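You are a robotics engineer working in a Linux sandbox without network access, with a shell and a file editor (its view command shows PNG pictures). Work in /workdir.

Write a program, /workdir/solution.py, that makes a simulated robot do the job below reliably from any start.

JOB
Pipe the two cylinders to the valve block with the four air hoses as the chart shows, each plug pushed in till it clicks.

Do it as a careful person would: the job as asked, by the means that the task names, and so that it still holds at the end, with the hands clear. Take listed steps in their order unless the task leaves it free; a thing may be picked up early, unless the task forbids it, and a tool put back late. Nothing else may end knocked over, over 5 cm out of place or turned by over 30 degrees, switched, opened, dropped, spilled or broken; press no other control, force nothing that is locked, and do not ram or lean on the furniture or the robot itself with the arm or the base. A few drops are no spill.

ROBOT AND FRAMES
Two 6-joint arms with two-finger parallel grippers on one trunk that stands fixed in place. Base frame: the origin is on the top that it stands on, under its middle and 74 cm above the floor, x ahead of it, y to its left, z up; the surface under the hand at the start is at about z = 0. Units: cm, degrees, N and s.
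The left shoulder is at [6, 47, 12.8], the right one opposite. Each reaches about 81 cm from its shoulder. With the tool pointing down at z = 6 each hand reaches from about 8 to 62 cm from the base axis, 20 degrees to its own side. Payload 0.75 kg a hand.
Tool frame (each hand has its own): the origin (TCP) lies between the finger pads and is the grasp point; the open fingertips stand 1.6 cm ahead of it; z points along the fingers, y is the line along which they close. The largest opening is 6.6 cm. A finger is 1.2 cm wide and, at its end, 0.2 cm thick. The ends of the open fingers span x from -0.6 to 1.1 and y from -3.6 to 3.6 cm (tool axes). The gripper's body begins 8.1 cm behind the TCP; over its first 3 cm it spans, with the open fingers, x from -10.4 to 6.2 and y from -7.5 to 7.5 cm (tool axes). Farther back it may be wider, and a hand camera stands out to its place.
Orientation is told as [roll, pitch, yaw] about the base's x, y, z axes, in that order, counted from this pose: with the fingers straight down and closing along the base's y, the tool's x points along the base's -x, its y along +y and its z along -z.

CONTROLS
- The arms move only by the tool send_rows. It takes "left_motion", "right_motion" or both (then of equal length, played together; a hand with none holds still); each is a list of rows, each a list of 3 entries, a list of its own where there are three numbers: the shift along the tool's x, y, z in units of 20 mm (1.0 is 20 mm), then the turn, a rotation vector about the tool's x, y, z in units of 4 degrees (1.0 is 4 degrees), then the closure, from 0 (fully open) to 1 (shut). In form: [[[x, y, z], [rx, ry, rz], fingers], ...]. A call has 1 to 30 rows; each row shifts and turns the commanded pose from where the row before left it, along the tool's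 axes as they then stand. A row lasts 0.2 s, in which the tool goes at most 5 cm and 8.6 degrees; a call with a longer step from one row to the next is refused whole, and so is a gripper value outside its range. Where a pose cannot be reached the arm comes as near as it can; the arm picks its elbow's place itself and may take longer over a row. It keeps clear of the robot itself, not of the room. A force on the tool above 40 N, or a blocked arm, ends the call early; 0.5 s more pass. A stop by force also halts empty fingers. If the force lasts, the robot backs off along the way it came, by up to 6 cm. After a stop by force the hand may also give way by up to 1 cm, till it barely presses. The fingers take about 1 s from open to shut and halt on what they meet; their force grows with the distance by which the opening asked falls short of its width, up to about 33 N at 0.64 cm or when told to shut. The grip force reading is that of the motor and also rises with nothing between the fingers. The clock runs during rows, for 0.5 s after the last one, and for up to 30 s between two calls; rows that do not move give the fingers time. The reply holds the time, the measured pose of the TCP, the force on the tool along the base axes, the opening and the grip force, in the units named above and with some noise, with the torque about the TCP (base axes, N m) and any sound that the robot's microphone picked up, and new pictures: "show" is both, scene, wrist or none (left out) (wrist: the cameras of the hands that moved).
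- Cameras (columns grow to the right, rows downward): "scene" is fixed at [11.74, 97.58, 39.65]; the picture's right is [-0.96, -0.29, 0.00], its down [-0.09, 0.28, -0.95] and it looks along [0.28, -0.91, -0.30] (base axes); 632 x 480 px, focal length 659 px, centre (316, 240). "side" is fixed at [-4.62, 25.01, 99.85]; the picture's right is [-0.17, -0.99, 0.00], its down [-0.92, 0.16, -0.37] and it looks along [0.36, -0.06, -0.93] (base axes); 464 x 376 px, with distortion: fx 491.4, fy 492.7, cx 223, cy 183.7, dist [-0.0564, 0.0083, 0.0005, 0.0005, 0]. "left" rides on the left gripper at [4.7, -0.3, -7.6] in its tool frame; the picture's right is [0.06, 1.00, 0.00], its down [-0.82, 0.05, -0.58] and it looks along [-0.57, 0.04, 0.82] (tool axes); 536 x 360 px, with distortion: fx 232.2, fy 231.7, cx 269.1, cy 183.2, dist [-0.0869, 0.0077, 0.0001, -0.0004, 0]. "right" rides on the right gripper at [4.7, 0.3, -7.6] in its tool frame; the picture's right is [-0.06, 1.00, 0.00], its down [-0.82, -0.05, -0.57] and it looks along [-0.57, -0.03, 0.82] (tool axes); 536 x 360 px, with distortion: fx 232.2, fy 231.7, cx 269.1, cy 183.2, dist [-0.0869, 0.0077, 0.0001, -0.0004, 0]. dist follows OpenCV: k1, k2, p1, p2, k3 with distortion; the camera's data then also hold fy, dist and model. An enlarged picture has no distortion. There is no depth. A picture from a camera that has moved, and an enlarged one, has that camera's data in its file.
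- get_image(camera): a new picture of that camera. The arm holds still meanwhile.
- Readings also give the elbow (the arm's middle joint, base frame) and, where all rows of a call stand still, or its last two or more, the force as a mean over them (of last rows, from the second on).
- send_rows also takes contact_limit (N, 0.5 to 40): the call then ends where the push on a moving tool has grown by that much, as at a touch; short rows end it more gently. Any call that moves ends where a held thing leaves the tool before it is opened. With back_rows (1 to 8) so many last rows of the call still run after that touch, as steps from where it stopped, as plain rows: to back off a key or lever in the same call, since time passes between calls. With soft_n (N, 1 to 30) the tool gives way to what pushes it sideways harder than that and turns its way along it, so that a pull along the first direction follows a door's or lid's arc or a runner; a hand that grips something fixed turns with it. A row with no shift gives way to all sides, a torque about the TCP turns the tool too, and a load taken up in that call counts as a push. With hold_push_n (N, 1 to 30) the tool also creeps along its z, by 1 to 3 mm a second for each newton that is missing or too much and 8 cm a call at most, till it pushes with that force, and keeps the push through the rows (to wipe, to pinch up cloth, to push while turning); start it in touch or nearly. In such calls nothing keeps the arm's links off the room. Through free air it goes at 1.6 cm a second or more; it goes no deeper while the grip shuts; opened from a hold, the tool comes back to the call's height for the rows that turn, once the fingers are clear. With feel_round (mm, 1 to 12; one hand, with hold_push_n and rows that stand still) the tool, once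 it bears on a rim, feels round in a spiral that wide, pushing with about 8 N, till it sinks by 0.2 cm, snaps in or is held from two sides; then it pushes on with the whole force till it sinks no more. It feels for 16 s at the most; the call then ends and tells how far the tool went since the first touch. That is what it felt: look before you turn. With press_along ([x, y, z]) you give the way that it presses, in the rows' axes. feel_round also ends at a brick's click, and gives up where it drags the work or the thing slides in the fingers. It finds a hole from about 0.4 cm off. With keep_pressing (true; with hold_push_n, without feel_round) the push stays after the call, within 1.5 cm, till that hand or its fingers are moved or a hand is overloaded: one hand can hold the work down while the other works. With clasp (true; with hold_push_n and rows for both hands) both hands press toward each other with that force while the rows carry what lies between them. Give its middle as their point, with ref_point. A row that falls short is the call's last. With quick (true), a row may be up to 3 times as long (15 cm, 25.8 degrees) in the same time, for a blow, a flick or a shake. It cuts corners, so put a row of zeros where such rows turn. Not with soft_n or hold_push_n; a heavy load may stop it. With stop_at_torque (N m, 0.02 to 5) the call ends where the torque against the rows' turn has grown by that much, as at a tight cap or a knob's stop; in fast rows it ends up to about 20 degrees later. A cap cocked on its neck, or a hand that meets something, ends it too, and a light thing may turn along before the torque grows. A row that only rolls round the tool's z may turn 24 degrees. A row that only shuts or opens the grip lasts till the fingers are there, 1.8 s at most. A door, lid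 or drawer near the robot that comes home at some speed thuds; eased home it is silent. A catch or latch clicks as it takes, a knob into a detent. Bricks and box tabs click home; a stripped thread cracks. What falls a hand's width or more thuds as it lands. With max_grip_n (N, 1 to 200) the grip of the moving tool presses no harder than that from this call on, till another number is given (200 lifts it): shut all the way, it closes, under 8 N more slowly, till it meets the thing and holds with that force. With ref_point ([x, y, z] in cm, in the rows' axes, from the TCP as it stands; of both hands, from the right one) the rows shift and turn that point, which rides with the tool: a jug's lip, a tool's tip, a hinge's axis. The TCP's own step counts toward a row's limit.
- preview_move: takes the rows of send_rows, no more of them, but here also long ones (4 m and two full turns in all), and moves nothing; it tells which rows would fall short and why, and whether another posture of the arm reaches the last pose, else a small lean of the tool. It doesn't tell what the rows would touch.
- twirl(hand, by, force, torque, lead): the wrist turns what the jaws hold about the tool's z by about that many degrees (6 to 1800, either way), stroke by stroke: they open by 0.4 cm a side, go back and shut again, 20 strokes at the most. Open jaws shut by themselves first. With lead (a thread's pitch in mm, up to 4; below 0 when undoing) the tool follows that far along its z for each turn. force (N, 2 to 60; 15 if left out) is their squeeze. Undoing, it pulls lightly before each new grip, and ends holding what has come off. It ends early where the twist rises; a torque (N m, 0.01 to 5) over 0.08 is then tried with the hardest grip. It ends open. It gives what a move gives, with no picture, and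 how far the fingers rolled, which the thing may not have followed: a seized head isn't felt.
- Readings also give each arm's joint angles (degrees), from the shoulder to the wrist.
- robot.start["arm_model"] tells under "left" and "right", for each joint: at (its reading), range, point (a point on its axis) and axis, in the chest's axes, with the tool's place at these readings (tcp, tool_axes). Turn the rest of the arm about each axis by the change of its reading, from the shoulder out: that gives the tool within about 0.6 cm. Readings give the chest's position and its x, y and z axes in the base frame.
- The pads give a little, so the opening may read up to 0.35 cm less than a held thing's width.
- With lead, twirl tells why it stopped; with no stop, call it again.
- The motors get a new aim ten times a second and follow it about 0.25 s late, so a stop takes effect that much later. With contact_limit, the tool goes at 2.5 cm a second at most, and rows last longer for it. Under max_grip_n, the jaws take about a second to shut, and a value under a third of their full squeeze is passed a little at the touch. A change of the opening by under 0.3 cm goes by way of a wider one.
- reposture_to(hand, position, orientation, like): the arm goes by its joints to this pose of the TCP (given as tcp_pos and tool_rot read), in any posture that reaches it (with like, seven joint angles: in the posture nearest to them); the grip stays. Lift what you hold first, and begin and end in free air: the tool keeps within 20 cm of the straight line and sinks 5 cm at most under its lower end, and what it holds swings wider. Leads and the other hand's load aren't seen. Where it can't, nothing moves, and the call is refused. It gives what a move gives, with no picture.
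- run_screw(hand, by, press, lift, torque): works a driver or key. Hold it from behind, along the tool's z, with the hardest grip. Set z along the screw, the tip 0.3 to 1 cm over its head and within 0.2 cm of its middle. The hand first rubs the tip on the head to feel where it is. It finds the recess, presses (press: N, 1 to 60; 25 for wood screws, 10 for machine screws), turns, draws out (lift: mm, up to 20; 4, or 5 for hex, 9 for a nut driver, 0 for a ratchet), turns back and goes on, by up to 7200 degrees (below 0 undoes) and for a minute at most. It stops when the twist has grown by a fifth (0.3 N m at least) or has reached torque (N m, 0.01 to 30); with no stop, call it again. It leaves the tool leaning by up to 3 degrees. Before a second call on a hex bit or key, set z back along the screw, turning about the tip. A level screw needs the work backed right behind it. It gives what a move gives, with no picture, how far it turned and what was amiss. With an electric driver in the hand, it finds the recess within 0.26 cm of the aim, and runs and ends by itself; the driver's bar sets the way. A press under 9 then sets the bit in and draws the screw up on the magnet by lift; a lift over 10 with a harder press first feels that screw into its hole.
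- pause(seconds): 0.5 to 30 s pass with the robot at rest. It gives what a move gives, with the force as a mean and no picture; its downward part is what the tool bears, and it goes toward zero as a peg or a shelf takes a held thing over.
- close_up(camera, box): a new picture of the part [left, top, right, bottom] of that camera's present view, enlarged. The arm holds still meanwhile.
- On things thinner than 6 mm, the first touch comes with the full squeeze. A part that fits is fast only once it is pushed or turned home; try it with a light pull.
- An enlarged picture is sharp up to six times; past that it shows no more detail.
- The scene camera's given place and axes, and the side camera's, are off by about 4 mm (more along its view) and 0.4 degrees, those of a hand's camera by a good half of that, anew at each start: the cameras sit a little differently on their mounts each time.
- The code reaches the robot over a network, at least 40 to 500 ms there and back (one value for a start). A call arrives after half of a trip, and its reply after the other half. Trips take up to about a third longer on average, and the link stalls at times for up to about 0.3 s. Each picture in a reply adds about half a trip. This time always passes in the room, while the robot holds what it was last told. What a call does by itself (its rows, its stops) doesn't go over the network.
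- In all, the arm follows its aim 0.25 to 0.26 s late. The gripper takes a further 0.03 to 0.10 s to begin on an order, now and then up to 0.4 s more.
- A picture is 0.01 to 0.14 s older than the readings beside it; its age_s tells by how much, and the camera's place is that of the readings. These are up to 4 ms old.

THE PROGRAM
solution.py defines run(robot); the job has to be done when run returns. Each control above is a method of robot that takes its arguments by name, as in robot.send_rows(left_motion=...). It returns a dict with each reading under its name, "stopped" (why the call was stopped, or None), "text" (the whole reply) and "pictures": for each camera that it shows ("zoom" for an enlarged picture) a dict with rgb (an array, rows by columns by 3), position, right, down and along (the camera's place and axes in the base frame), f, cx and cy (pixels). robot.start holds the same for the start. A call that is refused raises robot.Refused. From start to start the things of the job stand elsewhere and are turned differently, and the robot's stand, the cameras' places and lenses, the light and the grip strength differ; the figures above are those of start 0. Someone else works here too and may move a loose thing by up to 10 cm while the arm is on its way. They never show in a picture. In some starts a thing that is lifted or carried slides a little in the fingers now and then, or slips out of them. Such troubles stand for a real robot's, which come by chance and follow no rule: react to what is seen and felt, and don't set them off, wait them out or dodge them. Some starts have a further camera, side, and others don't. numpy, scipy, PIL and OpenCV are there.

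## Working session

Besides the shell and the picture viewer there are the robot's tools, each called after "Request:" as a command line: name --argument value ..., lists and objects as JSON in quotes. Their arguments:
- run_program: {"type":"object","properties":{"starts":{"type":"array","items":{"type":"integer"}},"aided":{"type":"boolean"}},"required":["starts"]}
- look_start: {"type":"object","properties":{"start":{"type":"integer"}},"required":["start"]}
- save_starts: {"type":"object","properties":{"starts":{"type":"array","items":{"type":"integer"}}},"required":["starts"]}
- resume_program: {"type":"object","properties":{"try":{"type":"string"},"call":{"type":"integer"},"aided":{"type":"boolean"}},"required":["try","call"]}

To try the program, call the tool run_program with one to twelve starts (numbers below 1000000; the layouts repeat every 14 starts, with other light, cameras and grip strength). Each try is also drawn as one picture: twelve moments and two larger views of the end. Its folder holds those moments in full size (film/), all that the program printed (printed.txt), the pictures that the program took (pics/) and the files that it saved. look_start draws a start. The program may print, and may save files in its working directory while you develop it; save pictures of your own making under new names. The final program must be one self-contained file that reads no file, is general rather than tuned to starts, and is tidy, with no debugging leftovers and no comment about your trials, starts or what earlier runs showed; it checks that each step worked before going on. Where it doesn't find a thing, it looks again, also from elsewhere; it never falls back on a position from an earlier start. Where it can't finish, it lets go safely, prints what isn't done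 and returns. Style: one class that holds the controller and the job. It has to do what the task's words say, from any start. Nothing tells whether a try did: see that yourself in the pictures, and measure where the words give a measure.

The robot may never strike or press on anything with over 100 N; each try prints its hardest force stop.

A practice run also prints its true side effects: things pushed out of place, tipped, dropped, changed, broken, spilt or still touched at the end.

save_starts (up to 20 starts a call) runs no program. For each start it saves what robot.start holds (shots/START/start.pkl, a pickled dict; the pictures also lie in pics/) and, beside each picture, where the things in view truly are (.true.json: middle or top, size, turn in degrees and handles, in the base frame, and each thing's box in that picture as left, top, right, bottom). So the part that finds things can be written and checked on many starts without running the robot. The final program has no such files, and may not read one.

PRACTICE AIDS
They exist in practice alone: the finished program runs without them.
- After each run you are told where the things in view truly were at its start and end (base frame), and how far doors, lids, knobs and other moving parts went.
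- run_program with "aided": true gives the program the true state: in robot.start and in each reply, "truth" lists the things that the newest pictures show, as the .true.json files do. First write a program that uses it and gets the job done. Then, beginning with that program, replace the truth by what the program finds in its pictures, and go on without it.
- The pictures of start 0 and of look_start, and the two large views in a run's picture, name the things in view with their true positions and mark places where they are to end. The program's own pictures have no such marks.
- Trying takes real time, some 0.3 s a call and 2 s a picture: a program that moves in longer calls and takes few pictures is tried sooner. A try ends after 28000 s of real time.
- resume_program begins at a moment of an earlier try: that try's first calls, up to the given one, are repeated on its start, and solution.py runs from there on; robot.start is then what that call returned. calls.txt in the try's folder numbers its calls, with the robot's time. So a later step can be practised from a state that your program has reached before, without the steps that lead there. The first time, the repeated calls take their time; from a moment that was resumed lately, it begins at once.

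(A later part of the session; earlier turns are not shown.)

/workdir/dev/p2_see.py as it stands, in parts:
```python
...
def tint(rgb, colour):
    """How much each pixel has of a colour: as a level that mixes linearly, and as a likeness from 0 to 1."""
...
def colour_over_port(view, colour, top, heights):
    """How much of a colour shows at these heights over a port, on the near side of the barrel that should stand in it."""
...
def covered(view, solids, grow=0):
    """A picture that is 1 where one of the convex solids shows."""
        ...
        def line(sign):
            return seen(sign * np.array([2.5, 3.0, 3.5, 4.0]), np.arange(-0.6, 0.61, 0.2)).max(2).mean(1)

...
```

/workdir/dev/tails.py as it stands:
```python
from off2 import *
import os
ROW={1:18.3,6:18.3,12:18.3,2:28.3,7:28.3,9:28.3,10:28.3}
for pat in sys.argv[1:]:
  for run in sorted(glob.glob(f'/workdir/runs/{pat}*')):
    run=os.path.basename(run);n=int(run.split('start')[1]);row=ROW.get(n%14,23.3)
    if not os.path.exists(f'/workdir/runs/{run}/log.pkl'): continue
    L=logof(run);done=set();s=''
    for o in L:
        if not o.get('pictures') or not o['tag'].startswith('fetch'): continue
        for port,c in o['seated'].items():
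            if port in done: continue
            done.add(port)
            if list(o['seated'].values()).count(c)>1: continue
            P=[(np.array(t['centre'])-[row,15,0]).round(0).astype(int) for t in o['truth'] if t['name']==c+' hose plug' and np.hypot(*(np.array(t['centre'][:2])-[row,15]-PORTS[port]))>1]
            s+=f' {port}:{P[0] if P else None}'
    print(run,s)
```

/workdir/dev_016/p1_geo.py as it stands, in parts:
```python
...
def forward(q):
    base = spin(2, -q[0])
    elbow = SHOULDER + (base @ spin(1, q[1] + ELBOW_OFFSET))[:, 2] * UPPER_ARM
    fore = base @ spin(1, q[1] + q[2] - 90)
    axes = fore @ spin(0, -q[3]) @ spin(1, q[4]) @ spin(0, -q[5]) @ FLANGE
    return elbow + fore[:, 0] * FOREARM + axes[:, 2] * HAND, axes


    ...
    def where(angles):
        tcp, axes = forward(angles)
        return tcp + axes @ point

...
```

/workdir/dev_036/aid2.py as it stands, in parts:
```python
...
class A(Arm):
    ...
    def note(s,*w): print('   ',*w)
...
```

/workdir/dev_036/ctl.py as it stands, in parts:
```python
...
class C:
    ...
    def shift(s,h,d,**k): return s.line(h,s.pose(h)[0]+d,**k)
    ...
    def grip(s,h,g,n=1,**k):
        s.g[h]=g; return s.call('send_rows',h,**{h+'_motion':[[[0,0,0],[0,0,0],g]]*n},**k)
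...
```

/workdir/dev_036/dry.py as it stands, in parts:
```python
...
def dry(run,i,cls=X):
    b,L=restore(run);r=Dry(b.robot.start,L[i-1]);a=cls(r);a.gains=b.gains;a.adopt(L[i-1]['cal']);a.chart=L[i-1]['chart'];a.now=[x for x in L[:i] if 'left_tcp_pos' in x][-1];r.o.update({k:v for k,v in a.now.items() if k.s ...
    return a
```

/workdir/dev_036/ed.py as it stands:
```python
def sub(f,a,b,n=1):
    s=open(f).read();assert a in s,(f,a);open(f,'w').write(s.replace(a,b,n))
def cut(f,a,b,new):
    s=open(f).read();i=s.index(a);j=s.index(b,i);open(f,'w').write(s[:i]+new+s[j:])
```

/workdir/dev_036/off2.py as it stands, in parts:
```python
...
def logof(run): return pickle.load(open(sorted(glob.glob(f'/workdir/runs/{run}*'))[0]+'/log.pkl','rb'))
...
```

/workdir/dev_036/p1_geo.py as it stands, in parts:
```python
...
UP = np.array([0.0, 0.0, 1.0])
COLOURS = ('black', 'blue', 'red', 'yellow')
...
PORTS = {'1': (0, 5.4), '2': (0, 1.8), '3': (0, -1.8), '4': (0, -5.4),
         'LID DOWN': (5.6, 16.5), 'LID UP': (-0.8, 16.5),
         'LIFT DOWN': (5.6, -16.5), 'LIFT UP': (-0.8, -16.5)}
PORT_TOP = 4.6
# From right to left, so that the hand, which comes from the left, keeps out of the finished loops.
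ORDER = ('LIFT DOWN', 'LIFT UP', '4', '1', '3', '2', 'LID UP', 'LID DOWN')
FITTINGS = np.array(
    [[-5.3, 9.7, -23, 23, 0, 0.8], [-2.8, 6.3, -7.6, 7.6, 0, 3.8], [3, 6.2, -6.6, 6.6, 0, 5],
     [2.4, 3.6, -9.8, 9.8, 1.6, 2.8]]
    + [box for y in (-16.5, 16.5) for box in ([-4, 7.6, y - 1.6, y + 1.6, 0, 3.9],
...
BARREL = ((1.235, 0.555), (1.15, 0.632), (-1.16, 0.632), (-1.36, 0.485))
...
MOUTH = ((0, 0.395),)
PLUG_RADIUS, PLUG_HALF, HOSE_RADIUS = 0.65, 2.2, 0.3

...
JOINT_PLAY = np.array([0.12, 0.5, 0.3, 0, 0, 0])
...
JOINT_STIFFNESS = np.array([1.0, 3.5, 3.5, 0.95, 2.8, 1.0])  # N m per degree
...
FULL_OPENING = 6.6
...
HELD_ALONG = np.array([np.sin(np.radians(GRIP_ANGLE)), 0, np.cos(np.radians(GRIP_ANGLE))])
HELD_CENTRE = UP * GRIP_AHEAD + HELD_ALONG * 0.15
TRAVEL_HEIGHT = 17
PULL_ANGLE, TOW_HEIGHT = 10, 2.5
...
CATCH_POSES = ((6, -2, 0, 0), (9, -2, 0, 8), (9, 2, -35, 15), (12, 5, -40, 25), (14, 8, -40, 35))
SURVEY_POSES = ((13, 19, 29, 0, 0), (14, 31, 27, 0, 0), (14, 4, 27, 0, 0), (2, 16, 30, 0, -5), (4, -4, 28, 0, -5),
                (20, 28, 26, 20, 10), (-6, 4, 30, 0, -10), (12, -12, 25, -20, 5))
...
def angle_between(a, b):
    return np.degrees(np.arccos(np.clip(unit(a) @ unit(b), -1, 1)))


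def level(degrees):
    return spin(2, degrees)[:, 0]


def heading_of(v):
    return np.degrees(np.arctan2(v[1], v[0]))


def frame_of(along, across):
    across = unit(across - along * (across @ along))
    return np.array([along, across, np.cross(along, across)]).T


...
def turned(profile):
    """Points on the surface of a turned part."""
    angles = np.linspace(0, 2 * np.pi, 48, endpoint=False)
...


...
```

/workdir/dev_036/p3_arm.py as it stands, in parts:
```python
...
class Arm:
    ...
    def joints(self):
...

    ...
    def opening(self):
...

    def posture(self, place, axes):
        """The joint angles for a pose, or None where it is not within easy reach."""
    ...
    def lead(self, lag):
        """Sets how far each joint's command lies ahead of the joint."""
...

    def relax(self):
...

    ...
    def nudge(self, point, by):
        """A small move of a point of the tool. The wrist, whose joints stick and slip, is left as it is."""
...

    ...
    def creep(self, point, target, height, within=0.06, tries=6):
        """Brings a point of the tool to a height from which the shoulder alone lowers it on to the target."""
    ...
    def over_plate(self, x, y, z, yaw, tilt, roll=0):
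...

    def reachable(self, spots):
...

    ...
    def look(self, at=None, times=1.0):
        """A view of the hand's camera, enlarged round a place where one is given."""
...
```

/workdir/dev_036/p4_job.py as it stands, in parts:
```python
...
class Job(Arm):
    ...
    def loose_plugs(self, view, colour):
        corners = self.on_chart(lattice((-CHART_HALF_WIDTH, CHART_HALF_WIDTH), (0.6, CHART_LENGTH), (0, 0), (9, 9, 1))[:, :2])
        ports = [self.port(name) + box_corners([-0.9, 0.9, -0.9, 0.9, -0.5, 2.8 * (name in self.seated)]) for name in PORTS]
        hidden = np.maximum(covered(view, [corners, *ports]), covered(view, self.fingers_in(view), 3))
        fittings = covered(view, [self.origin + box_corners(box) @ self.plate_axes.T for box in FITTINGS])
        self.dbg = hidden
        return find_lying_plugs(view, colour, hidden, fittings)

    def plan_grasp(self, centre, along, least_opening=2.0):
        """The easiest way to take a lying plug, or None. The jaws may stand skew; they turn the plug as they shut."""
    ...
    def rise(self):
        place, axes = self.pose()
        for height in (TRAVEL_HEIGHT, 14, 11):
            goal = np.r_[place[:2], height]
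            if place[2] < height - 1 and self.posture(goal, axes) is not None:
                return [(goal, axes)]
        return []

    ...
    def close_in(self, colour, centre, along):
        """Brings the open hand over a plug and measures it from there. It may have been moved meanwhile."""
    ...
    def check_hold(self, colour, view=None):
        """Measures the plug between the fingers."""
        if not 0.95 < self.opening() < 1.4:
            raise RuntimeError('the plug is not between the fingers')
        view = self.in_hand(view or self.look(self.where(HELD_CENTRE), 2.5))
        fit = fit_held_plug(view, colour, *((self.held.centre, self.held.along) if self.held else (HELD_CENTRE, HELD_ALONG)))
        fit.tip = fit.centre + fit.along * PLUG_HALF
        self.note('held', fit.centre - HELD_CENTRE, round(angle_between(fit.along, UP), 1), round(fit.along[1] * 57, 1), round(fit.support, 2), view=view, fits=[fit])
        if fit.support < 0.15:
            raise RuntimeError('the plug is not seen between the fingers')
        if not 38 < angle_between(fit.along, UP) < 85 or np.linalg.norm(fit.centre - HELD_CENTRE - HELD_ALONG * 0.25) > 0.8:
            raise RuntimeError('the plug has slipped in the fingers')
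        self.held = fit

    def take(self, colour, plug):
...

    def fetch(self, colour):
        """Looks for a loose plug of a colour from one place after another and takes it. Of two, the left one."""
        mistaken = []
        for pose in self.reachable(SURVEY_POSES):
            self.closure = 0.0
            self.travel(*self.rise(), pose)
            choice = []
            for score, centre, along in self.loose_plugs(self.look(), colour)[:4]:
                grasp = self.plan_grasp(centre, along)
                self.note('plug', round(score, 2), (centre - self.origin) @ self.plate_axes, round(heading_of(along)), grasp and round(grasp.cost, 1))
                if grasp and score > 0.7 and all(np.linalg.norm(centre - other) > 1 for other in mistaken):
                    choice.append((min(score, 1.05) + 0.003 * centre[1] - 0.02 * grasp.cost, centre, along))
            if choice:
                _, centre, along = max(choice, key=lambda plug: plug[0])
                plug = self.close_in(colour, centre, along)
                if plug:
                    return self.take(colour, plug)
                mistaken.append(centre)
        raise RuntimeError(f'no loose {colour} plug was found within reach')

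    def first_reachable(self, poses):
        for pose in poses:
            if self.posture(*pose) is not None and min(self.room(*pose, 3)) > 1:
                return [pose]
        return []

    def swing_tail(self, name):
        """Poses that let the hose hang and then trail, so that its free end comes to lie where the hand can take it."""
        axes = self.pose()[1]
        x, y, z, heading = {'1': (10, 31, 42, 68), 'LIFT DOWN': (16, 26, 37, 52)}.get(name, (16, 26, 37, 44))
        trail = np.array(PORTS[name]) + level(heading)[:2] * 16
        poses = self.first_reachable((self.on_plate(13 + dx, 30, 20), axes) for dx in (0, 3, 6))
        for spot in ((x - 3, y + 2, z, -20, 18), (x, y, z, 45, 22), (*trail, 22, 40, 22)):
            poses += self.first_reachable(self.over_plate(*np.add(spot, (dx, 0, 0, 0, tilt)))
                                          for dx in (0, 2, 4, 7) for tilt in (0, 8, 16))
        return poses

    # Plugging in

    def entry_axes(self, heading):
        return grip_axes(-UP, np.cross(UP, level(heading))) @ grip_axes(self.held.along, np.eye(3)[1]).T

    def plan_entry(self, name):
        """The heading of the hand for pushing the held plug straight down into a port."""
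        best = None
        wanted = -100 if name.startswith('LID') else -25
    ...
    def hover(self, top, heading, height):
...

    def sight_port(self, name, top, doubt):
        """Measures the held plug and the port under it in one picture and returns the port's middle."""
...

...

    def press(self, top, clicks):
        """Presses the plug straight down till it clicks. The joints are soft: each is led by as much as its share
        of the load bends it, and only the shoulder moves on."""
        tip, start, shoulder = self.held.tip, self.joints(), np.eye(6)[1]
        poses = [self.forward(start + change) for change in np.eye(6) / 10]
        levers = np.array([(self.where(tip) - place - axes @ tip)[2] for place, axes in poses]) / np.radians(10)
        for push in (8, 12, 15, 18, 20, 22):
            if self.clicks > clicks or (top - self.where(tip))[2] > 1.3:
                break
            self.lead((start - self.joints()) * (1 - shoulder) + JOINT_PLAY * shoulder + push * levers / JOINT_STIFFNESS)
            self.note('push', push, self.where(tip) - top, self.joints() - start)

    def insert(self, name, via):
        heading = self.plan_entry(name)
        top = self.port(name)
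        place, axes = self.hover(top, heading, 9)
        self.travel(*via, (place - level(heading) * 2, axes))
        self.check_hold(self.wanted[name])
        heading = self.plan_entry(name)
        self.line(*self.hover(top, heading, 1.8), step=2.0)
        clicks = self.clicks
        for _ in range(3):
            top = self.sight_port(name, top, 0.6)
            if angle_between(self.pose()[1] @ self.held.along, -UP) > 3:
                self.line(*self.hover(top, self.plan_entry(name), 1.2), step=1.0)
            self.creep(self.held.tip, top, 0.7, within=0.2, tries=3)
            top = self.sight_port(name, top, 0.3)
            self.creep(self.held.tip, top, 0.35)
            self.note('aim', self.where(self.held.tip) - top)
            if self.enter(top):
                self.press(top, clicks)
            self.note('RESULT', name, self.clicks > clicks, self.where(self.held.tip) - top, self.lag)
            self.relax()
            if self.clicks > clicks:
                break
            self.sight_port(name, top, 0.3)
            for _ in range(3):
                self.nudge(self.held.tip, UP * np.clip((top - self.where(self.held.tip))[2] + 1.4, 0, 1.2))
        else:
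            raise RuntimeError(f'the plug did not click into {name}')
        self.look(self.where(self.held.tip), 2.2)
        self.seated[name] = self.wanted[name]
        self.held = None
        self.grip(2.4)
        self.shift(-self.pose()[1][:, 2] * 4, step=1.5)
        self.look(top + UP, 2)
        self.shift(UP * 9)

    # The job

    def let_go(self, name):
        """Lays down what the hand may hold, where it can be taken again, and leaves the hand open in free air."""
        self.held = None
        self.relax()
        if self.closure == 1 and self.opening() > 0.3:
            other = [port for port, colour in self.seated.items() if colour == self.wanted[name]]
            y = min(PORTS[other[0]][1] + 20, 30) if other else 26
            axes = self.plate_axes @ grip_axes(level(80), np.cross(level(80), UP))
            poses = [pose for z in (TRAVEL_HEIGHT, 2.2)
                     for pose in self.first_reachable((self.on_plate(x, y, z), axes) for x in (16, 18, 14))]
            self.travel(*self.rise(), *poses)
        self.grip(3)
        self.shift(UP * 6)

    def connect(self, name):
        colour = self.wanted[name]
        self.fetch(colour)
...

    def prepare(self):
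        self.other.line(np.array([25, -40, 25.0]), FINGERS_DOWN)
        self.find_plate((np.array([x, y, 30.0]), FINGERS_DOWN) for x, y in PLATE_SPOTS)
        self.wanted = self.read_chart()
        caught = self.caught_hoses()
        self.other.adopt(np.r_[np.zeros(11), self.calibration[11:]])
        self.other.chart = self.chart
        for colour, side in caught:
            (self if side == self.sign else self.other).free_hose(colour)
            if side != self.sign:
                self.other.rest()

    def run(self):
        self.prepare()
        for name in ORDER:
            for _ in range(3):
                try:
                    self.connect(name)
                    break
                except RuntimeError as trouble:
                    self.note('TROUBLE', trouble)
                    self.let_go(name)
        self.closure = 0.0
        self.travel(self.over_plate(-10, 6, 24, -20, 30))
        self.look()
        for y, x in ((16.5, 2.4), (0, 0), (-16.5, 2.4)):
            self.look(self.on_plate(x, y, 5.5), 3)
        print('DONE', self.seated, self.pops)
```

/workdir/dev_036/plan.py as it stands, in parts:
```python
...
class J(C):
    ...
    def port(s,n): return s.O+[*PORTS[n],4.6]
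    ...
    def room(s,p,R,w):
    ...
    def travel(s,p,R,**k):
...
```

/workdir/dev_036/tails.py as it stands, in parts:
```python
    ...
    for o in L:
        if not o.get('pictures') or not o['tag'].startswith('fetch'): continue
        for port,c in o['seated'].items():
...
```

```bash
cd /workdir/dev; python3 - <<'E'
from ed import *
cut('p1_geo.py','# From right to left','FITTINGS',"""# From right to left, so that the hand, which comes from the left, keeps out of the finished loops.
ORDER = ('LIFT DOWN', '4', '2', 'LIFT UP', '1', 'LID DOWN', 'LID UP', '3')
# The heading from a port along which a hose's free end is laid out.
TRAILS = {'LIFT DOWN': 52, 'LID UP': 35}
""")
sub('p1_geo.py','TRAVEL_HEIGHT = 17','TRAVEL_HEIGHT = 21')
f='p4_job.py'
sub(f,"for height in (TRAVEL_HEIGHT, 14, 11):","for height in (TRAVEL_HEIGHT, 17, 14, 11):")
sub(f,"""        fit.tip = fit.centre + fit.along * PLUG_HALF
""","""        fit.tip = fit.centre + fit.along * PLUG_HALF
        fit.shallow = (fit.centre - HELD_CENTRE) @ np.cross(HELD_ALONG, np.eye(3)[1])
        barrel = covered(view, [fit.centre + turned(BARREL) @ frame_of(fit.along, np.eye(3)[1]).T]) > 0
        fit.crossed = max((tint(view.rgb, other)[1][barrel] > 0.5).mean() for other in COLOURS[1:] if other != colour)
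""")
sub(f,"round(fit.support, 2), view=view, fits=[fit])\n        if fit.support < 0.15:","round(fit.support, 2), 'sh', np.array([fit.shallow, fit.crossed]), view=view, fits=[fit])\n        if fit.support < 0.15:")
cut(f,"    def fetch(self","    def first_reachable",'''    def find_plug(self, colour):
        """Looks for a loose plug of a colour from one place after another. Of two, it picks the left one."""
        anchors = [self.port(name) for name in self.seated if self.seated[name] == colour]
        mistaken = []
        for pose in self.reachable(SURVEY_POSES):
            self.closure = 0.0
            self.travel(*self.rise(), pose)
            choice = []
            for score, centre, along in self.loose_plugs(self.look(), colour)[:4]:
                grasp = self.plan_grasp(centre, along)
                self.note('plug', round(score, 2), (centre - self.origin) @ self.plate_axes, round(heading_of(along)), grasp and round(grasp.cost, 1))
                if (grasp and score > 0.7 and all(np.linalg.norm(centre - other) > 1 for other in mistaken)
                        and all(np.linalg.norm(centre - anchor) < HOSE_LENGTH for anchor in anchors)):
                    choice.append((min(score, 1.05) + 0.003 * centre[1] - 0.02 * grasp.cost, centre, along))
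            if choice:
                _, centre, along = max(choice, key=lambda plug: plug[0])
                plug = self.close_in(colour, centre, along)
                if plug:
                    return plug
                mistaken.append(centre)
        return None

''')
sub('p1_geo.py',"PLUG_RADIUS, PLUG_HALF, HOSE_RADIUS = 0.65, 2.2, 0.3","PLUG_RADIUS, PLUG_HALF, HOSE_RADIUS, HOSE_LENGTH = 0.65, 2.2, 0.3, 42")
cut(f,"    def swing_tail","    # Plugging in",'''    def waypoints(self, *spots):
        """Poses over the plate, each moved ahead or tilted as far as its reach needs."""
        return [pose for spot in spots for pose in self.first_reachable(
            self.over_plate(*np.add(spot, (dx, 0, 0, 0, tilt))) for dx in (0, 2, 4, 7) for tilt in (0, 8, 16))]

    def slide_out(self):
        """Poses that draw a hose lengthwise from under the others and lift it, away from the table's edge."""
        x = np.clip((self.pose()[0] - self.origin) @ self.plate_axes[:, 0], 14, 20)
        return self.waypoints((x, 44, 4.5, -90, -30), (x - 2, 37, 24, -90, -30))

    def swing_tail(self, name):
        """Poses that let the hose hang and then trail, so that its free end comes to lie where the hand can take it."""
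        trail = np.array(PORTS[name]) + level(TRAILS.get(name, 48))[:2] * 16
        return self.waypoints((13, 26, 39, -20, 20), (16, max(26, trail[1] + 8), 37, 45, 22), (*trail, 22, 40, 22))

    def lift_tail(self, name, anchor):
        """Poses that carry the free end of a hose, whose other end is in the port anchor, over the finished loops."""
        place, axes = self.pose()
        place = place + level(heading_of(self.port(anchor) - place)) * 6
        return (self.first_reachable((np.r_[place[:2], z], axes) for z in (TRAVEL_HEIGHT, 17, 14))
                + self.first_reachable([self.hover(self.port(name), self.plan_entry(name), 13)]))

''')
cut(f,"    def press(self","    def insert(self",'''    def press(self, top, clicks):
        """Presses the plug straight down till it has clicked and is home. The joints are soft: each is led by as
        much as its share of the load bends it, and only the shoulder moves on."""
        tip, start, shoulder = self.held.tip, self.joints(), np.eye(6)[1]
        poses = [self.forward(start + change) for change in np.eye(6) / 10]
        levers = np.array([(self.where(tip) - place - axes @ tip)[2] for place, axes in poses]) / np.radians(10)
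        since_click = 0
        for push in (8, 12, 15, 18, 20, 22, 24):
            clicked = self.clicks > clicks
            if (top - self.where(tip))[2] > (0.93 if clicked else 1.3) or since_click > 1:
                break
            self.lead((start - self.joints()) * (1 - shoulder) + JOINT_PLAY * shoulder + push * levers / JOINT_STIFFNESS)
            since_click += clicked and push > 8
            self.note('push', push, self.where(tip) - top, self.joints() - start, clicked)

    def pull_up(self, top):
        for _ in range(3):
            self.nudge(self.held.tip, UP * np.clip((top - self.where(self.held.tip))[2] + 1.4, 0, 1.2))

    def release(self, name):
        self.seated[name] = self.wanted[name]
        self.held = None
        self.grip(2.4)
        self.shift(-self.pose()[1][:, 2] * 4, step=1.5)
        self.shift(UP * 9)

''')
cut(f,"            self.sight_port(name, top, 0.3)\n            for _ in range(3):","    def prepare",'''            self.sight_port(name, top, 0.3)
            self.pull_up(top)
        else:
            raise RuntimeError(f'the plug did not click into {name}')
        self.release(name)

    # Checking and mending

    def check_port(self, name):
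        """Tells whether the right plug stands in a port, and whether it is home. Looks from several sides if not."""
        stands = False
        poses = [(yaw, tilt, back) for yaw in (-45, -80, -15, -110, 15) for tilt, back in ((12, 12.5),)]
        for pose in self.reachable((*(PORTS[name] - level(yaw)[:2] * back), 17, yaw, tilt) for yaw, tilt, back in poses):
            if min(self.room(*pose, 1)) < 2:
                continue
            self.closure = 1 - 1 / FULL_OPENING
            self.travel(pose)
            view = self.look(self.port(name) + UP, 4)
            seen = colour_over_port(view, self.wanted[name], self.port(name), (0.32, 0.38, 0.44, 0.5, 1.6, 1.9, 2.2))
            self.note('check', name, seen, round(angle_between(view.place - self.port(name), UP)), view=view)
            stands = stands or np.median(seen[4:]) > 0.6
            if stands and seen[:4].min() > 0.6:
                return True, True
        return stands, False

    def take_standing(self, name):
        """Takes the plug that stands in a port, the way it was put there, and returns the port's middle."""
        self.seated.pop(name, None)
        self.held = SimpleNamespace(centre=HELD_CENTRE, along=HELD_ALONG, tip=HELD_CENTRE + HELD_ALONG * PLUG_HALF)
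        top = self.port(name)
        place, axes = self.hover(top, self.plan_entry(name), -0.7)
        back = place - axes[:, 2] * 4
        self.closure = 1 - 2.4 / FULL_OPENING
        self.travel(*self.rise(), (back + UP * 9, axes))
        self.line(back, axes, step=1.5)
        self.line(place, axes, step=1.0)
        self.creep(self.held.tip, top - UP * 0.7, 0, within=0.12, tries=4)
        self.grip(0)
        self.relax()
        self.check_hold(self.wanted[name])
        return top

    def reseat(self, name):
        self.press(self.take_standing(name), self.clicks)
        self.relax()
        self.release(name)

    def replug(self, name):
        """Lays a hose's free end out afresh, by way of the end that is in a port."""
        top = self.take_standing(name)
        for _ in range(2):
            self.pull_up(top)
        self.check_hold(self.wanted[name])
        self.insert(name, self.rise() + self.swing_tail(name))

    # The job

    def anchor(self, name):
        """The port that already holds the other end of a port's hose, or None."""
        return next((other for other in self.seated if other != name and self.seated[other] == self.wanted[name]), None)

    def let_go(self, name, x=18):
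        """Lays down a plug that the hand may hold, where it can be taken again, and leaves the hand open in free air."""
        self.held = None
        self.relax()
        place = (self.pose()[0] - self.origin) @ self.plate_axes
        if self.closure == 1 and self.opening() > 0.8:
            anchor = self.anchor(name)
            y, yaw = (min(PORTS[anchor][1] + 22, 33), -115) if anchor else (33, -90)
            heights = (2.2,) if place[0] > 11 and place[2] < 11 else (TRAVEL_HEIGHT, 2.2)
            self.travel(*self.rise() * (len(heights) - 1), *self.waypoints(*((x, y, z, yaw, -30) for z in heights)))
        self.grip(2.4)
        self.shift(UP * 6)

    def connect(self, name, choosy):
        colour, anchor = self.wanted[name], self.anchor(name)
        plug = self.find_plug(colour)
        if plug:
            self.take(colour, plug)
            if choosy and (self.held.shallow > 0.3 or self.held.crossed > 0.1):
                raise RuntimeError('the plug is not held well')
            self.insert(name, self.lift_tail(name, anchor) if anchor else self.slide_out() + self.swing_tail(name))
        elif self.check_port(name)[0]:
            self.reseat(name)
        elif anchor:
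            self.replug(anchor)
        else:
            raise RuntimeError(f'no {colour} plug was found within reach')

    def connect_all(self):
        """Does one hose after the other."""
        colours = [self.wanted[name] for name in ORDER]
        for colour in dict.fromkeys(colours):
            for attempt in range(8):
                name = next((name for name in ORDER if self.wanted[name] == colour and name not in self.seated), None)
                if name is None:
                    break
                try:
                    self.connect(name, attempt < 4)
                except (RuntimeError, self.robot.Refused) as trouble:
                    self.note('TROUBLE', trouble)
                    self.let_go(name, (18, 14, 21)[attempt % 3])

    def check_all(self):
        """Looks at each port, presses a raised plug home again, and returns the ports that are not right."""
        wrong = []
        for name in sorted(PORTS, key=lambda name: PORTS[name][1]):
            stands, home = self.check_port(name)
            if stands and not home:
                try:
                    self.reseat(name)
                except (RuntimeError, self.robot.Refused) as trouble:
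                    self.note('TROUBLE', trouble)
                    self.relax()
                    self.release(name)
                stands, home = self.check_port(name)
            self.seated.pop(name, None)
            if stands:
                self.seated[name] = self.wanted[name]
            if not home:
                wrong.append(name)
        return wrong

''')
s=open(f).read();s=s[:s.index("    def run(self):")]+'''    def run(self):
        wrong = list(PORTS)
        try:
            self.prepare()
            for _ in range(3):
                self.connect_all()
                wrong = self.check_all()
                if not wrong:
                    break
        except (RuntimeError, self.robot.Refused) as trouble:
            print('Stopped:', trouble)
            self.grip(3)
        self.travel(*self.rise(), self.over_plate(-10, 6, 24, -20, 30))
        self.look()
        print('DONE', self.seated, self.pops)
        if wrong:
            print('Not done: the plugs for', ', '.join(wrong))
'''
open(f,'w').write(s)
E
sed -i "s/startswith('fetch')/startswith(('fetch','find_plug'))/" tails.py
cat > /tmp/d.py <<'E'
import sys;sys.path.insert(0,'/workdir/dev')
from dry import *
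print(np.cross(HELD_ALONG,np.eye(3)[1]))
for run in ('036_start15','036_start17','036_start16'):
    a=dry(run,60,Job);print(run,a.origin)
    show=lambda ps:[((p-a.origin)@a.plate_axes).round(0).tolist() for p,R in ps]
    for x in (14,17,20):
        print(x,show(a.waypoints((x,44,4.5,-90,-30),(x-2,37,24,-90,-30))))
    for n in ('LIFT DOWN','2','1','LID UP'): print(n,show(a.swing_tail(n)))
    a.seated={n:'x' for n in PORTS}
    for name in PORTS:
        r=[]
        for yaw in (-45,-80,-15,-110,15):
            pose=a.over_plate(*(PORTS[name]-level(yaw)[:2]*12.5),17,yaw,12)
            q=a.posture(*pose);cam=pose[0]+pose[1]@a.mount[0]
            r.append(None if q is None else round(min(a.room(*pose,1)),1))
        print(name,r,angle_between(cam-a.port(name),UP),np.linalg.norm(cam-a.port(name)))
    for x in (18,14,21):
        print(x,[show(a.waypoints(*((x,y,z,yaw,-30) for z in (21,2.2)))) for y,yaw in ((33,-90),(5.5,-115),(24,-115),(33,-115))])
E
python3 /tmp/d.py
```

```text
[-0.5   0.    0.87]
036_start15 [19.23 15.37  0.  ]
14 [[14.0, 44.0, 4.0], [12.0, 37.0, 24.0]]
17 [[17.0, 44.0, 4.0], [15.0, 37.0, 24.0]]
20 [[20.0, 44.0, 4.0], [18.0, 37.0, 24.0]]
LIFT DOWN [[13.0, 26.0, 39.0], [16.0, 26.0, 37.0], [15.0, -4.0, 22.0]]
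2 [[13.0, 26.0, 39.0], [16.0, 26.0, 37.0], [11.0, 14.0, 22.0]]
1 [[13.0, 26.0, 39.0], [16.0, 26.0, 37.0], [11.0, 17.0, 22.0]]
LID UP [[13.0, 26.0, 39.0], [16.0, 34.0, 37.0], [12.0, 26.0, 22.0]]
1 [3.6, 3.0, 7.9, 6.3, 4.1] 44.070717946929626 25.70506847857939
2 [7.0, 5.8, 7.8, 6.5, 1.1] 44.070717946929626 25.70506847857939
3 [9.6, 7.5, 4.4, 7.8, -0.9] 44.07071794692963 25.705068478579392
4 [8.1, 6.5, 0.9, 7.0, -3.8] 44.070717946929626 25.70506847857939
LID DOWN [None, 1.0, None, 8.5, 5.1] 44.070717946929626 25.70506847857939
LID UP [None, None, None, 2.1, 4.3] 44.070717946929626 25.70506847857939
LIFT DOWN [3.4, 6.6, -0.5, 10.5, 0.5] 44.070717946929626 25.70506847857939
LIFT UP [-1.3, 6.6, -5.5, 6.7, -5.2] 44.07071794692963 25.705068478579392
18 [[[18.0, 33.0, 21.0], [18.0, 33.0, 2.0]], [[18.0, 6.0, 21.0], [18.0, 6.0, 2.0]], [[18.0, 24.0, 21.0], [18.0, 24.0, 2.0]], [[18.0, 33.0, 21.0], [18.0, 33.0, 2.0]]]
14 [[[14.0, 33.0, 21.0], [14.0, 33.0, 2.0]], [[14.0, 5.0, 21.0], [14.0, 5.0, 2.0]], [[14.0, 24.0, 21.0], [14.0, 24.0, 2.0]], [[14.0, 33.0, 21.0], [14.0, 33.0, 2.0]]]
21 [[[21.0, 33.0, 21.0], [21.0, 33.0, 2.0]], [[21.0, 6.0, 21.0], [21.0, 6.0, 2.0]], [[21.0, 24.0, 21.0], [21.0, 24.0, 2.0]], [[21.0, 33.0, 21.0], [21.0, 33.0, 2.0]]]Traceback (most recent call last):
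  File "/tmp/d.py", line 5, in <module>
    a=dry(run,60,Job);print(run,a.origin)
  File "/workdir/dev/dry.py", line 19, in dry
    b,L=restore(run);r=Dry(b.robot.start,L[i-1]);a=cls(r);a.gains=b.gains;a.adopt(L[i-1]['cal']);a.chart=L[i-1]['chart'];a.now=[x for x in L[:i] if 'left_tcp_pos' in x][-1];r.o.update({k:v for k,v in a.now.items() if k.startswith(('left_','right_','time'))});r.o['truth']=[]
                       ~~~^^^^^^^^^^^^^^^^^^^^^^
  File "/workdir/dev/dry.py", line 5, in __init__
    def __init__(s,start,o): s.start=start;s.o=dict(o);s.pic=list(o['pictures'].values())[0];s.width=.28;s.o['stopped']=None;s.o['text']='heard: snap'
                                                             ~~~~~~~~~~~~~~~~~~~~~~~~~~~~^^^
IndexError: list index out of range
```

```bash
cd /workdir/dev; python3 - <<'E'
from ed import *
f='p4_job.py'
cut(f,"        poses = [(yaw, tilt, back) for yaw","            if min(self.room(*pose, 1)) < 2:","""        for pose in self.reachable((*(PORTS[name] - level(yaw)[:2] * 17.5), TRAVEL_HEIGHT, yaw, 5) for yaw in CHECK_HEADINGS):
""")
sub(f,"view = self.look(self.port(name) + UP, 4)","view = self.look(self.port(name) + UP, 5)")
sub('p1_geo.py',"SURVEY_POSES =","CHECK_HEADINGS = (-45, -80, -20, -110, 20, -135)\nSURVEY_POSES =")
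E
cat > /tmp/d.py <<'E'
import sys;sys.path.insert(0,'/workdir/dev')
from dry import *
for run in ('036_start15','036_start17','036_start16'):
    i=[i for i,o in enumerate(logof(run)) if o['tag'].startswith('fetch') and o.get('pictures')][0]+1
    a=dry(run,i,Job);print(run,a.origin)
    a.seated={n:'x' for n in PORTS}
    for name in PORTS:
        r=[]
        for yaw in CHECK_HEADINGS:
            pose=a.over_plate(*(PORTS[name]-level(yaw)[:2]*17.5),21,yaw,5)
            q=a.posture(*pose);cam=pose[0]+pose[1]@a.mount[0]
            r.append(None if q is None else round(min(a.room(*pose,1)),1))
        print(name,r,round(angle_between(cam-a.port(name),UP)),round(np.linalg.norm(cam-a.port(name))))
    show=lambda ps:[((p-a.origin)@a.plate_axes).round(0).tolist() for p,R in ps]
    for x in (14,20):
        print(x,show(a.waypoints((x,44,4.5,-90,-30),(x-2,37,24,-90,-30))))
    for n in ('LIFT DOWN','LID UP'): print(n,show(a.swing_tail(n)))
E
python3 /tmp/d.py
```

```text
036_start15 [19.23 15.37  0.  ]
1 [0.2, 0.4, 6.0, 6.5, 0.8, 11.6] 44 32
2 [3.5, 2.5, 9.4, 8.0, -2.4, 11.7] 44 32
3 [7.0, 5.1, 5.8, 10.2, -4.0, 12.7] 44 32
4 [9.9, 8.2, 2.3, 11.0, -5.4, 14.3] 44 32
LID DOWN [None, 0.9, None, 9.9, 6.8, 14.5] 44 32
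LID UP [None, None, None, 3.6, 7.9, 10.8] 44 32
LIFT DOWN [3.2, 10.4, -2.8, 14.5, None, 14.5] 44 32
LIFT UP [-1.0, 9.6, -5.3, 11.1, None, 14.4] 44 32
14 [[14.0, 44.0, 4.0], [12.0, 37.0, 24.0]]
20 [[20.0, 44.0, 4.0], [18.0, 37.0, 24.0]]
LIFT DOWN [[13.0, 26.0, 39.0], [16.0, 26.0, 37.0], [15.0, -4.0, 22.0]]
LID UP [[13.0, 26.0, 39.0], [16.0, 34.0, 37.0], [12.0, 26.0, 22.0]]
036_start17 [23.87 15.42  0.  ]
1 [1.3, 2.6, 5.3, 10.9, 3.5, 11.6] 44 33
2 [4.9, 5.6, 8.9, 10.5, 1.5, 11.7] 44 33
3 [8.5, 8.4, 7.2, 10.3, -2.0, 12.7] 44 33
4 [11.4, 10.8, 3.8, 11.0, -4.5, 14.3] 44 33
LID DOWN [None, 5.5, None, 14.5, 7.8, 14.4] 44 33
LID UP [None, -0.8, None, 8.2, 6.8, 15.1] 44 33
LIFT DOWN [6.5, 10.4, 1.7, 14.5, None, 14.4] 44 33
LIFT UP [2.0, 10.6, -4.2, 11.1, None, 14.4] 44 33
14 [[14.0, 44.0, 4.0], [12.0, 37.0, 24.0]]
20 [[20.0, 44.0, 4.0], [18.0, 37.0, 24.0]]
LIFT DOWN [[13.0, 26.0, 39.0], [16.0, 26.0, 37.0], [15.0, -4.0, 22.0]]
LID UP [[13.0, 26.0, 39.0], [16.0, 34.0, 37.0], [12.0, 26.0, 22.0]]
036_start16 [27.47 14.76  0.  ]
1 [3.0, 6.0, 6.4, 11.1, 5.8, 11.6] 44 33
2 [6.2, 8.4, 9.8, 10.5, 2.6, 11.7] 44 33
3 [9.6, 10.4, 8.2, 10.3, -0.0, 12.7] 44 33
4 [12.9, 10.8, 4.9, 11.0, -1.5, 14.3] 44 33
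LID DOWN [2.1, 9.7, 0.7, 18.8, 9.5, 14.5] 44 33
LID UP [None, 3.4, None, 12.4, 7.4, 15.8] 44 33
LIFT DOWN [9.1, 10.4, 4.9, 14.5, None, None] 44 33
LIFT UP [4.2, 10.6, -1.3, 11.1, None, 14.4] 44 33
14 [[14.0, 44.0, 4.0], [12.0, 37.0, 24.0]]
20 [[20.0, 44.0, 4.0], [18.0, 37.0, 24.0]]
LIFT DOWN [[13.0, 26.0, 39.0], [16.0, 26.0, 37.0], [15.0, -4.0, 22.0]]
LID UP [[13.0, 26.0, 39.0], [16.0, 34.0, 37.0], [12.0, 26.0, 22.0]]
```

```bash
cd /workdir/dev; python3 - <<'E'
from ed import *
f='p4_job.py'
sub(f,"""            self.travel(pose)
            view = self.look(self.port(name) + UP, 5)""","""            self.travel(*self.rise(), pose)
            view = self.look(self.port(name) + UP, 5)""")
sub('devlog.py','MAXT=5','MAXT=8')
E
cat ../solution.py; python3 -c "import devlog"
```

```text
import sys; sys.path.insert(0,'/workdir/dev')
from devlog import *
def run(robot): X(robot).go()
```

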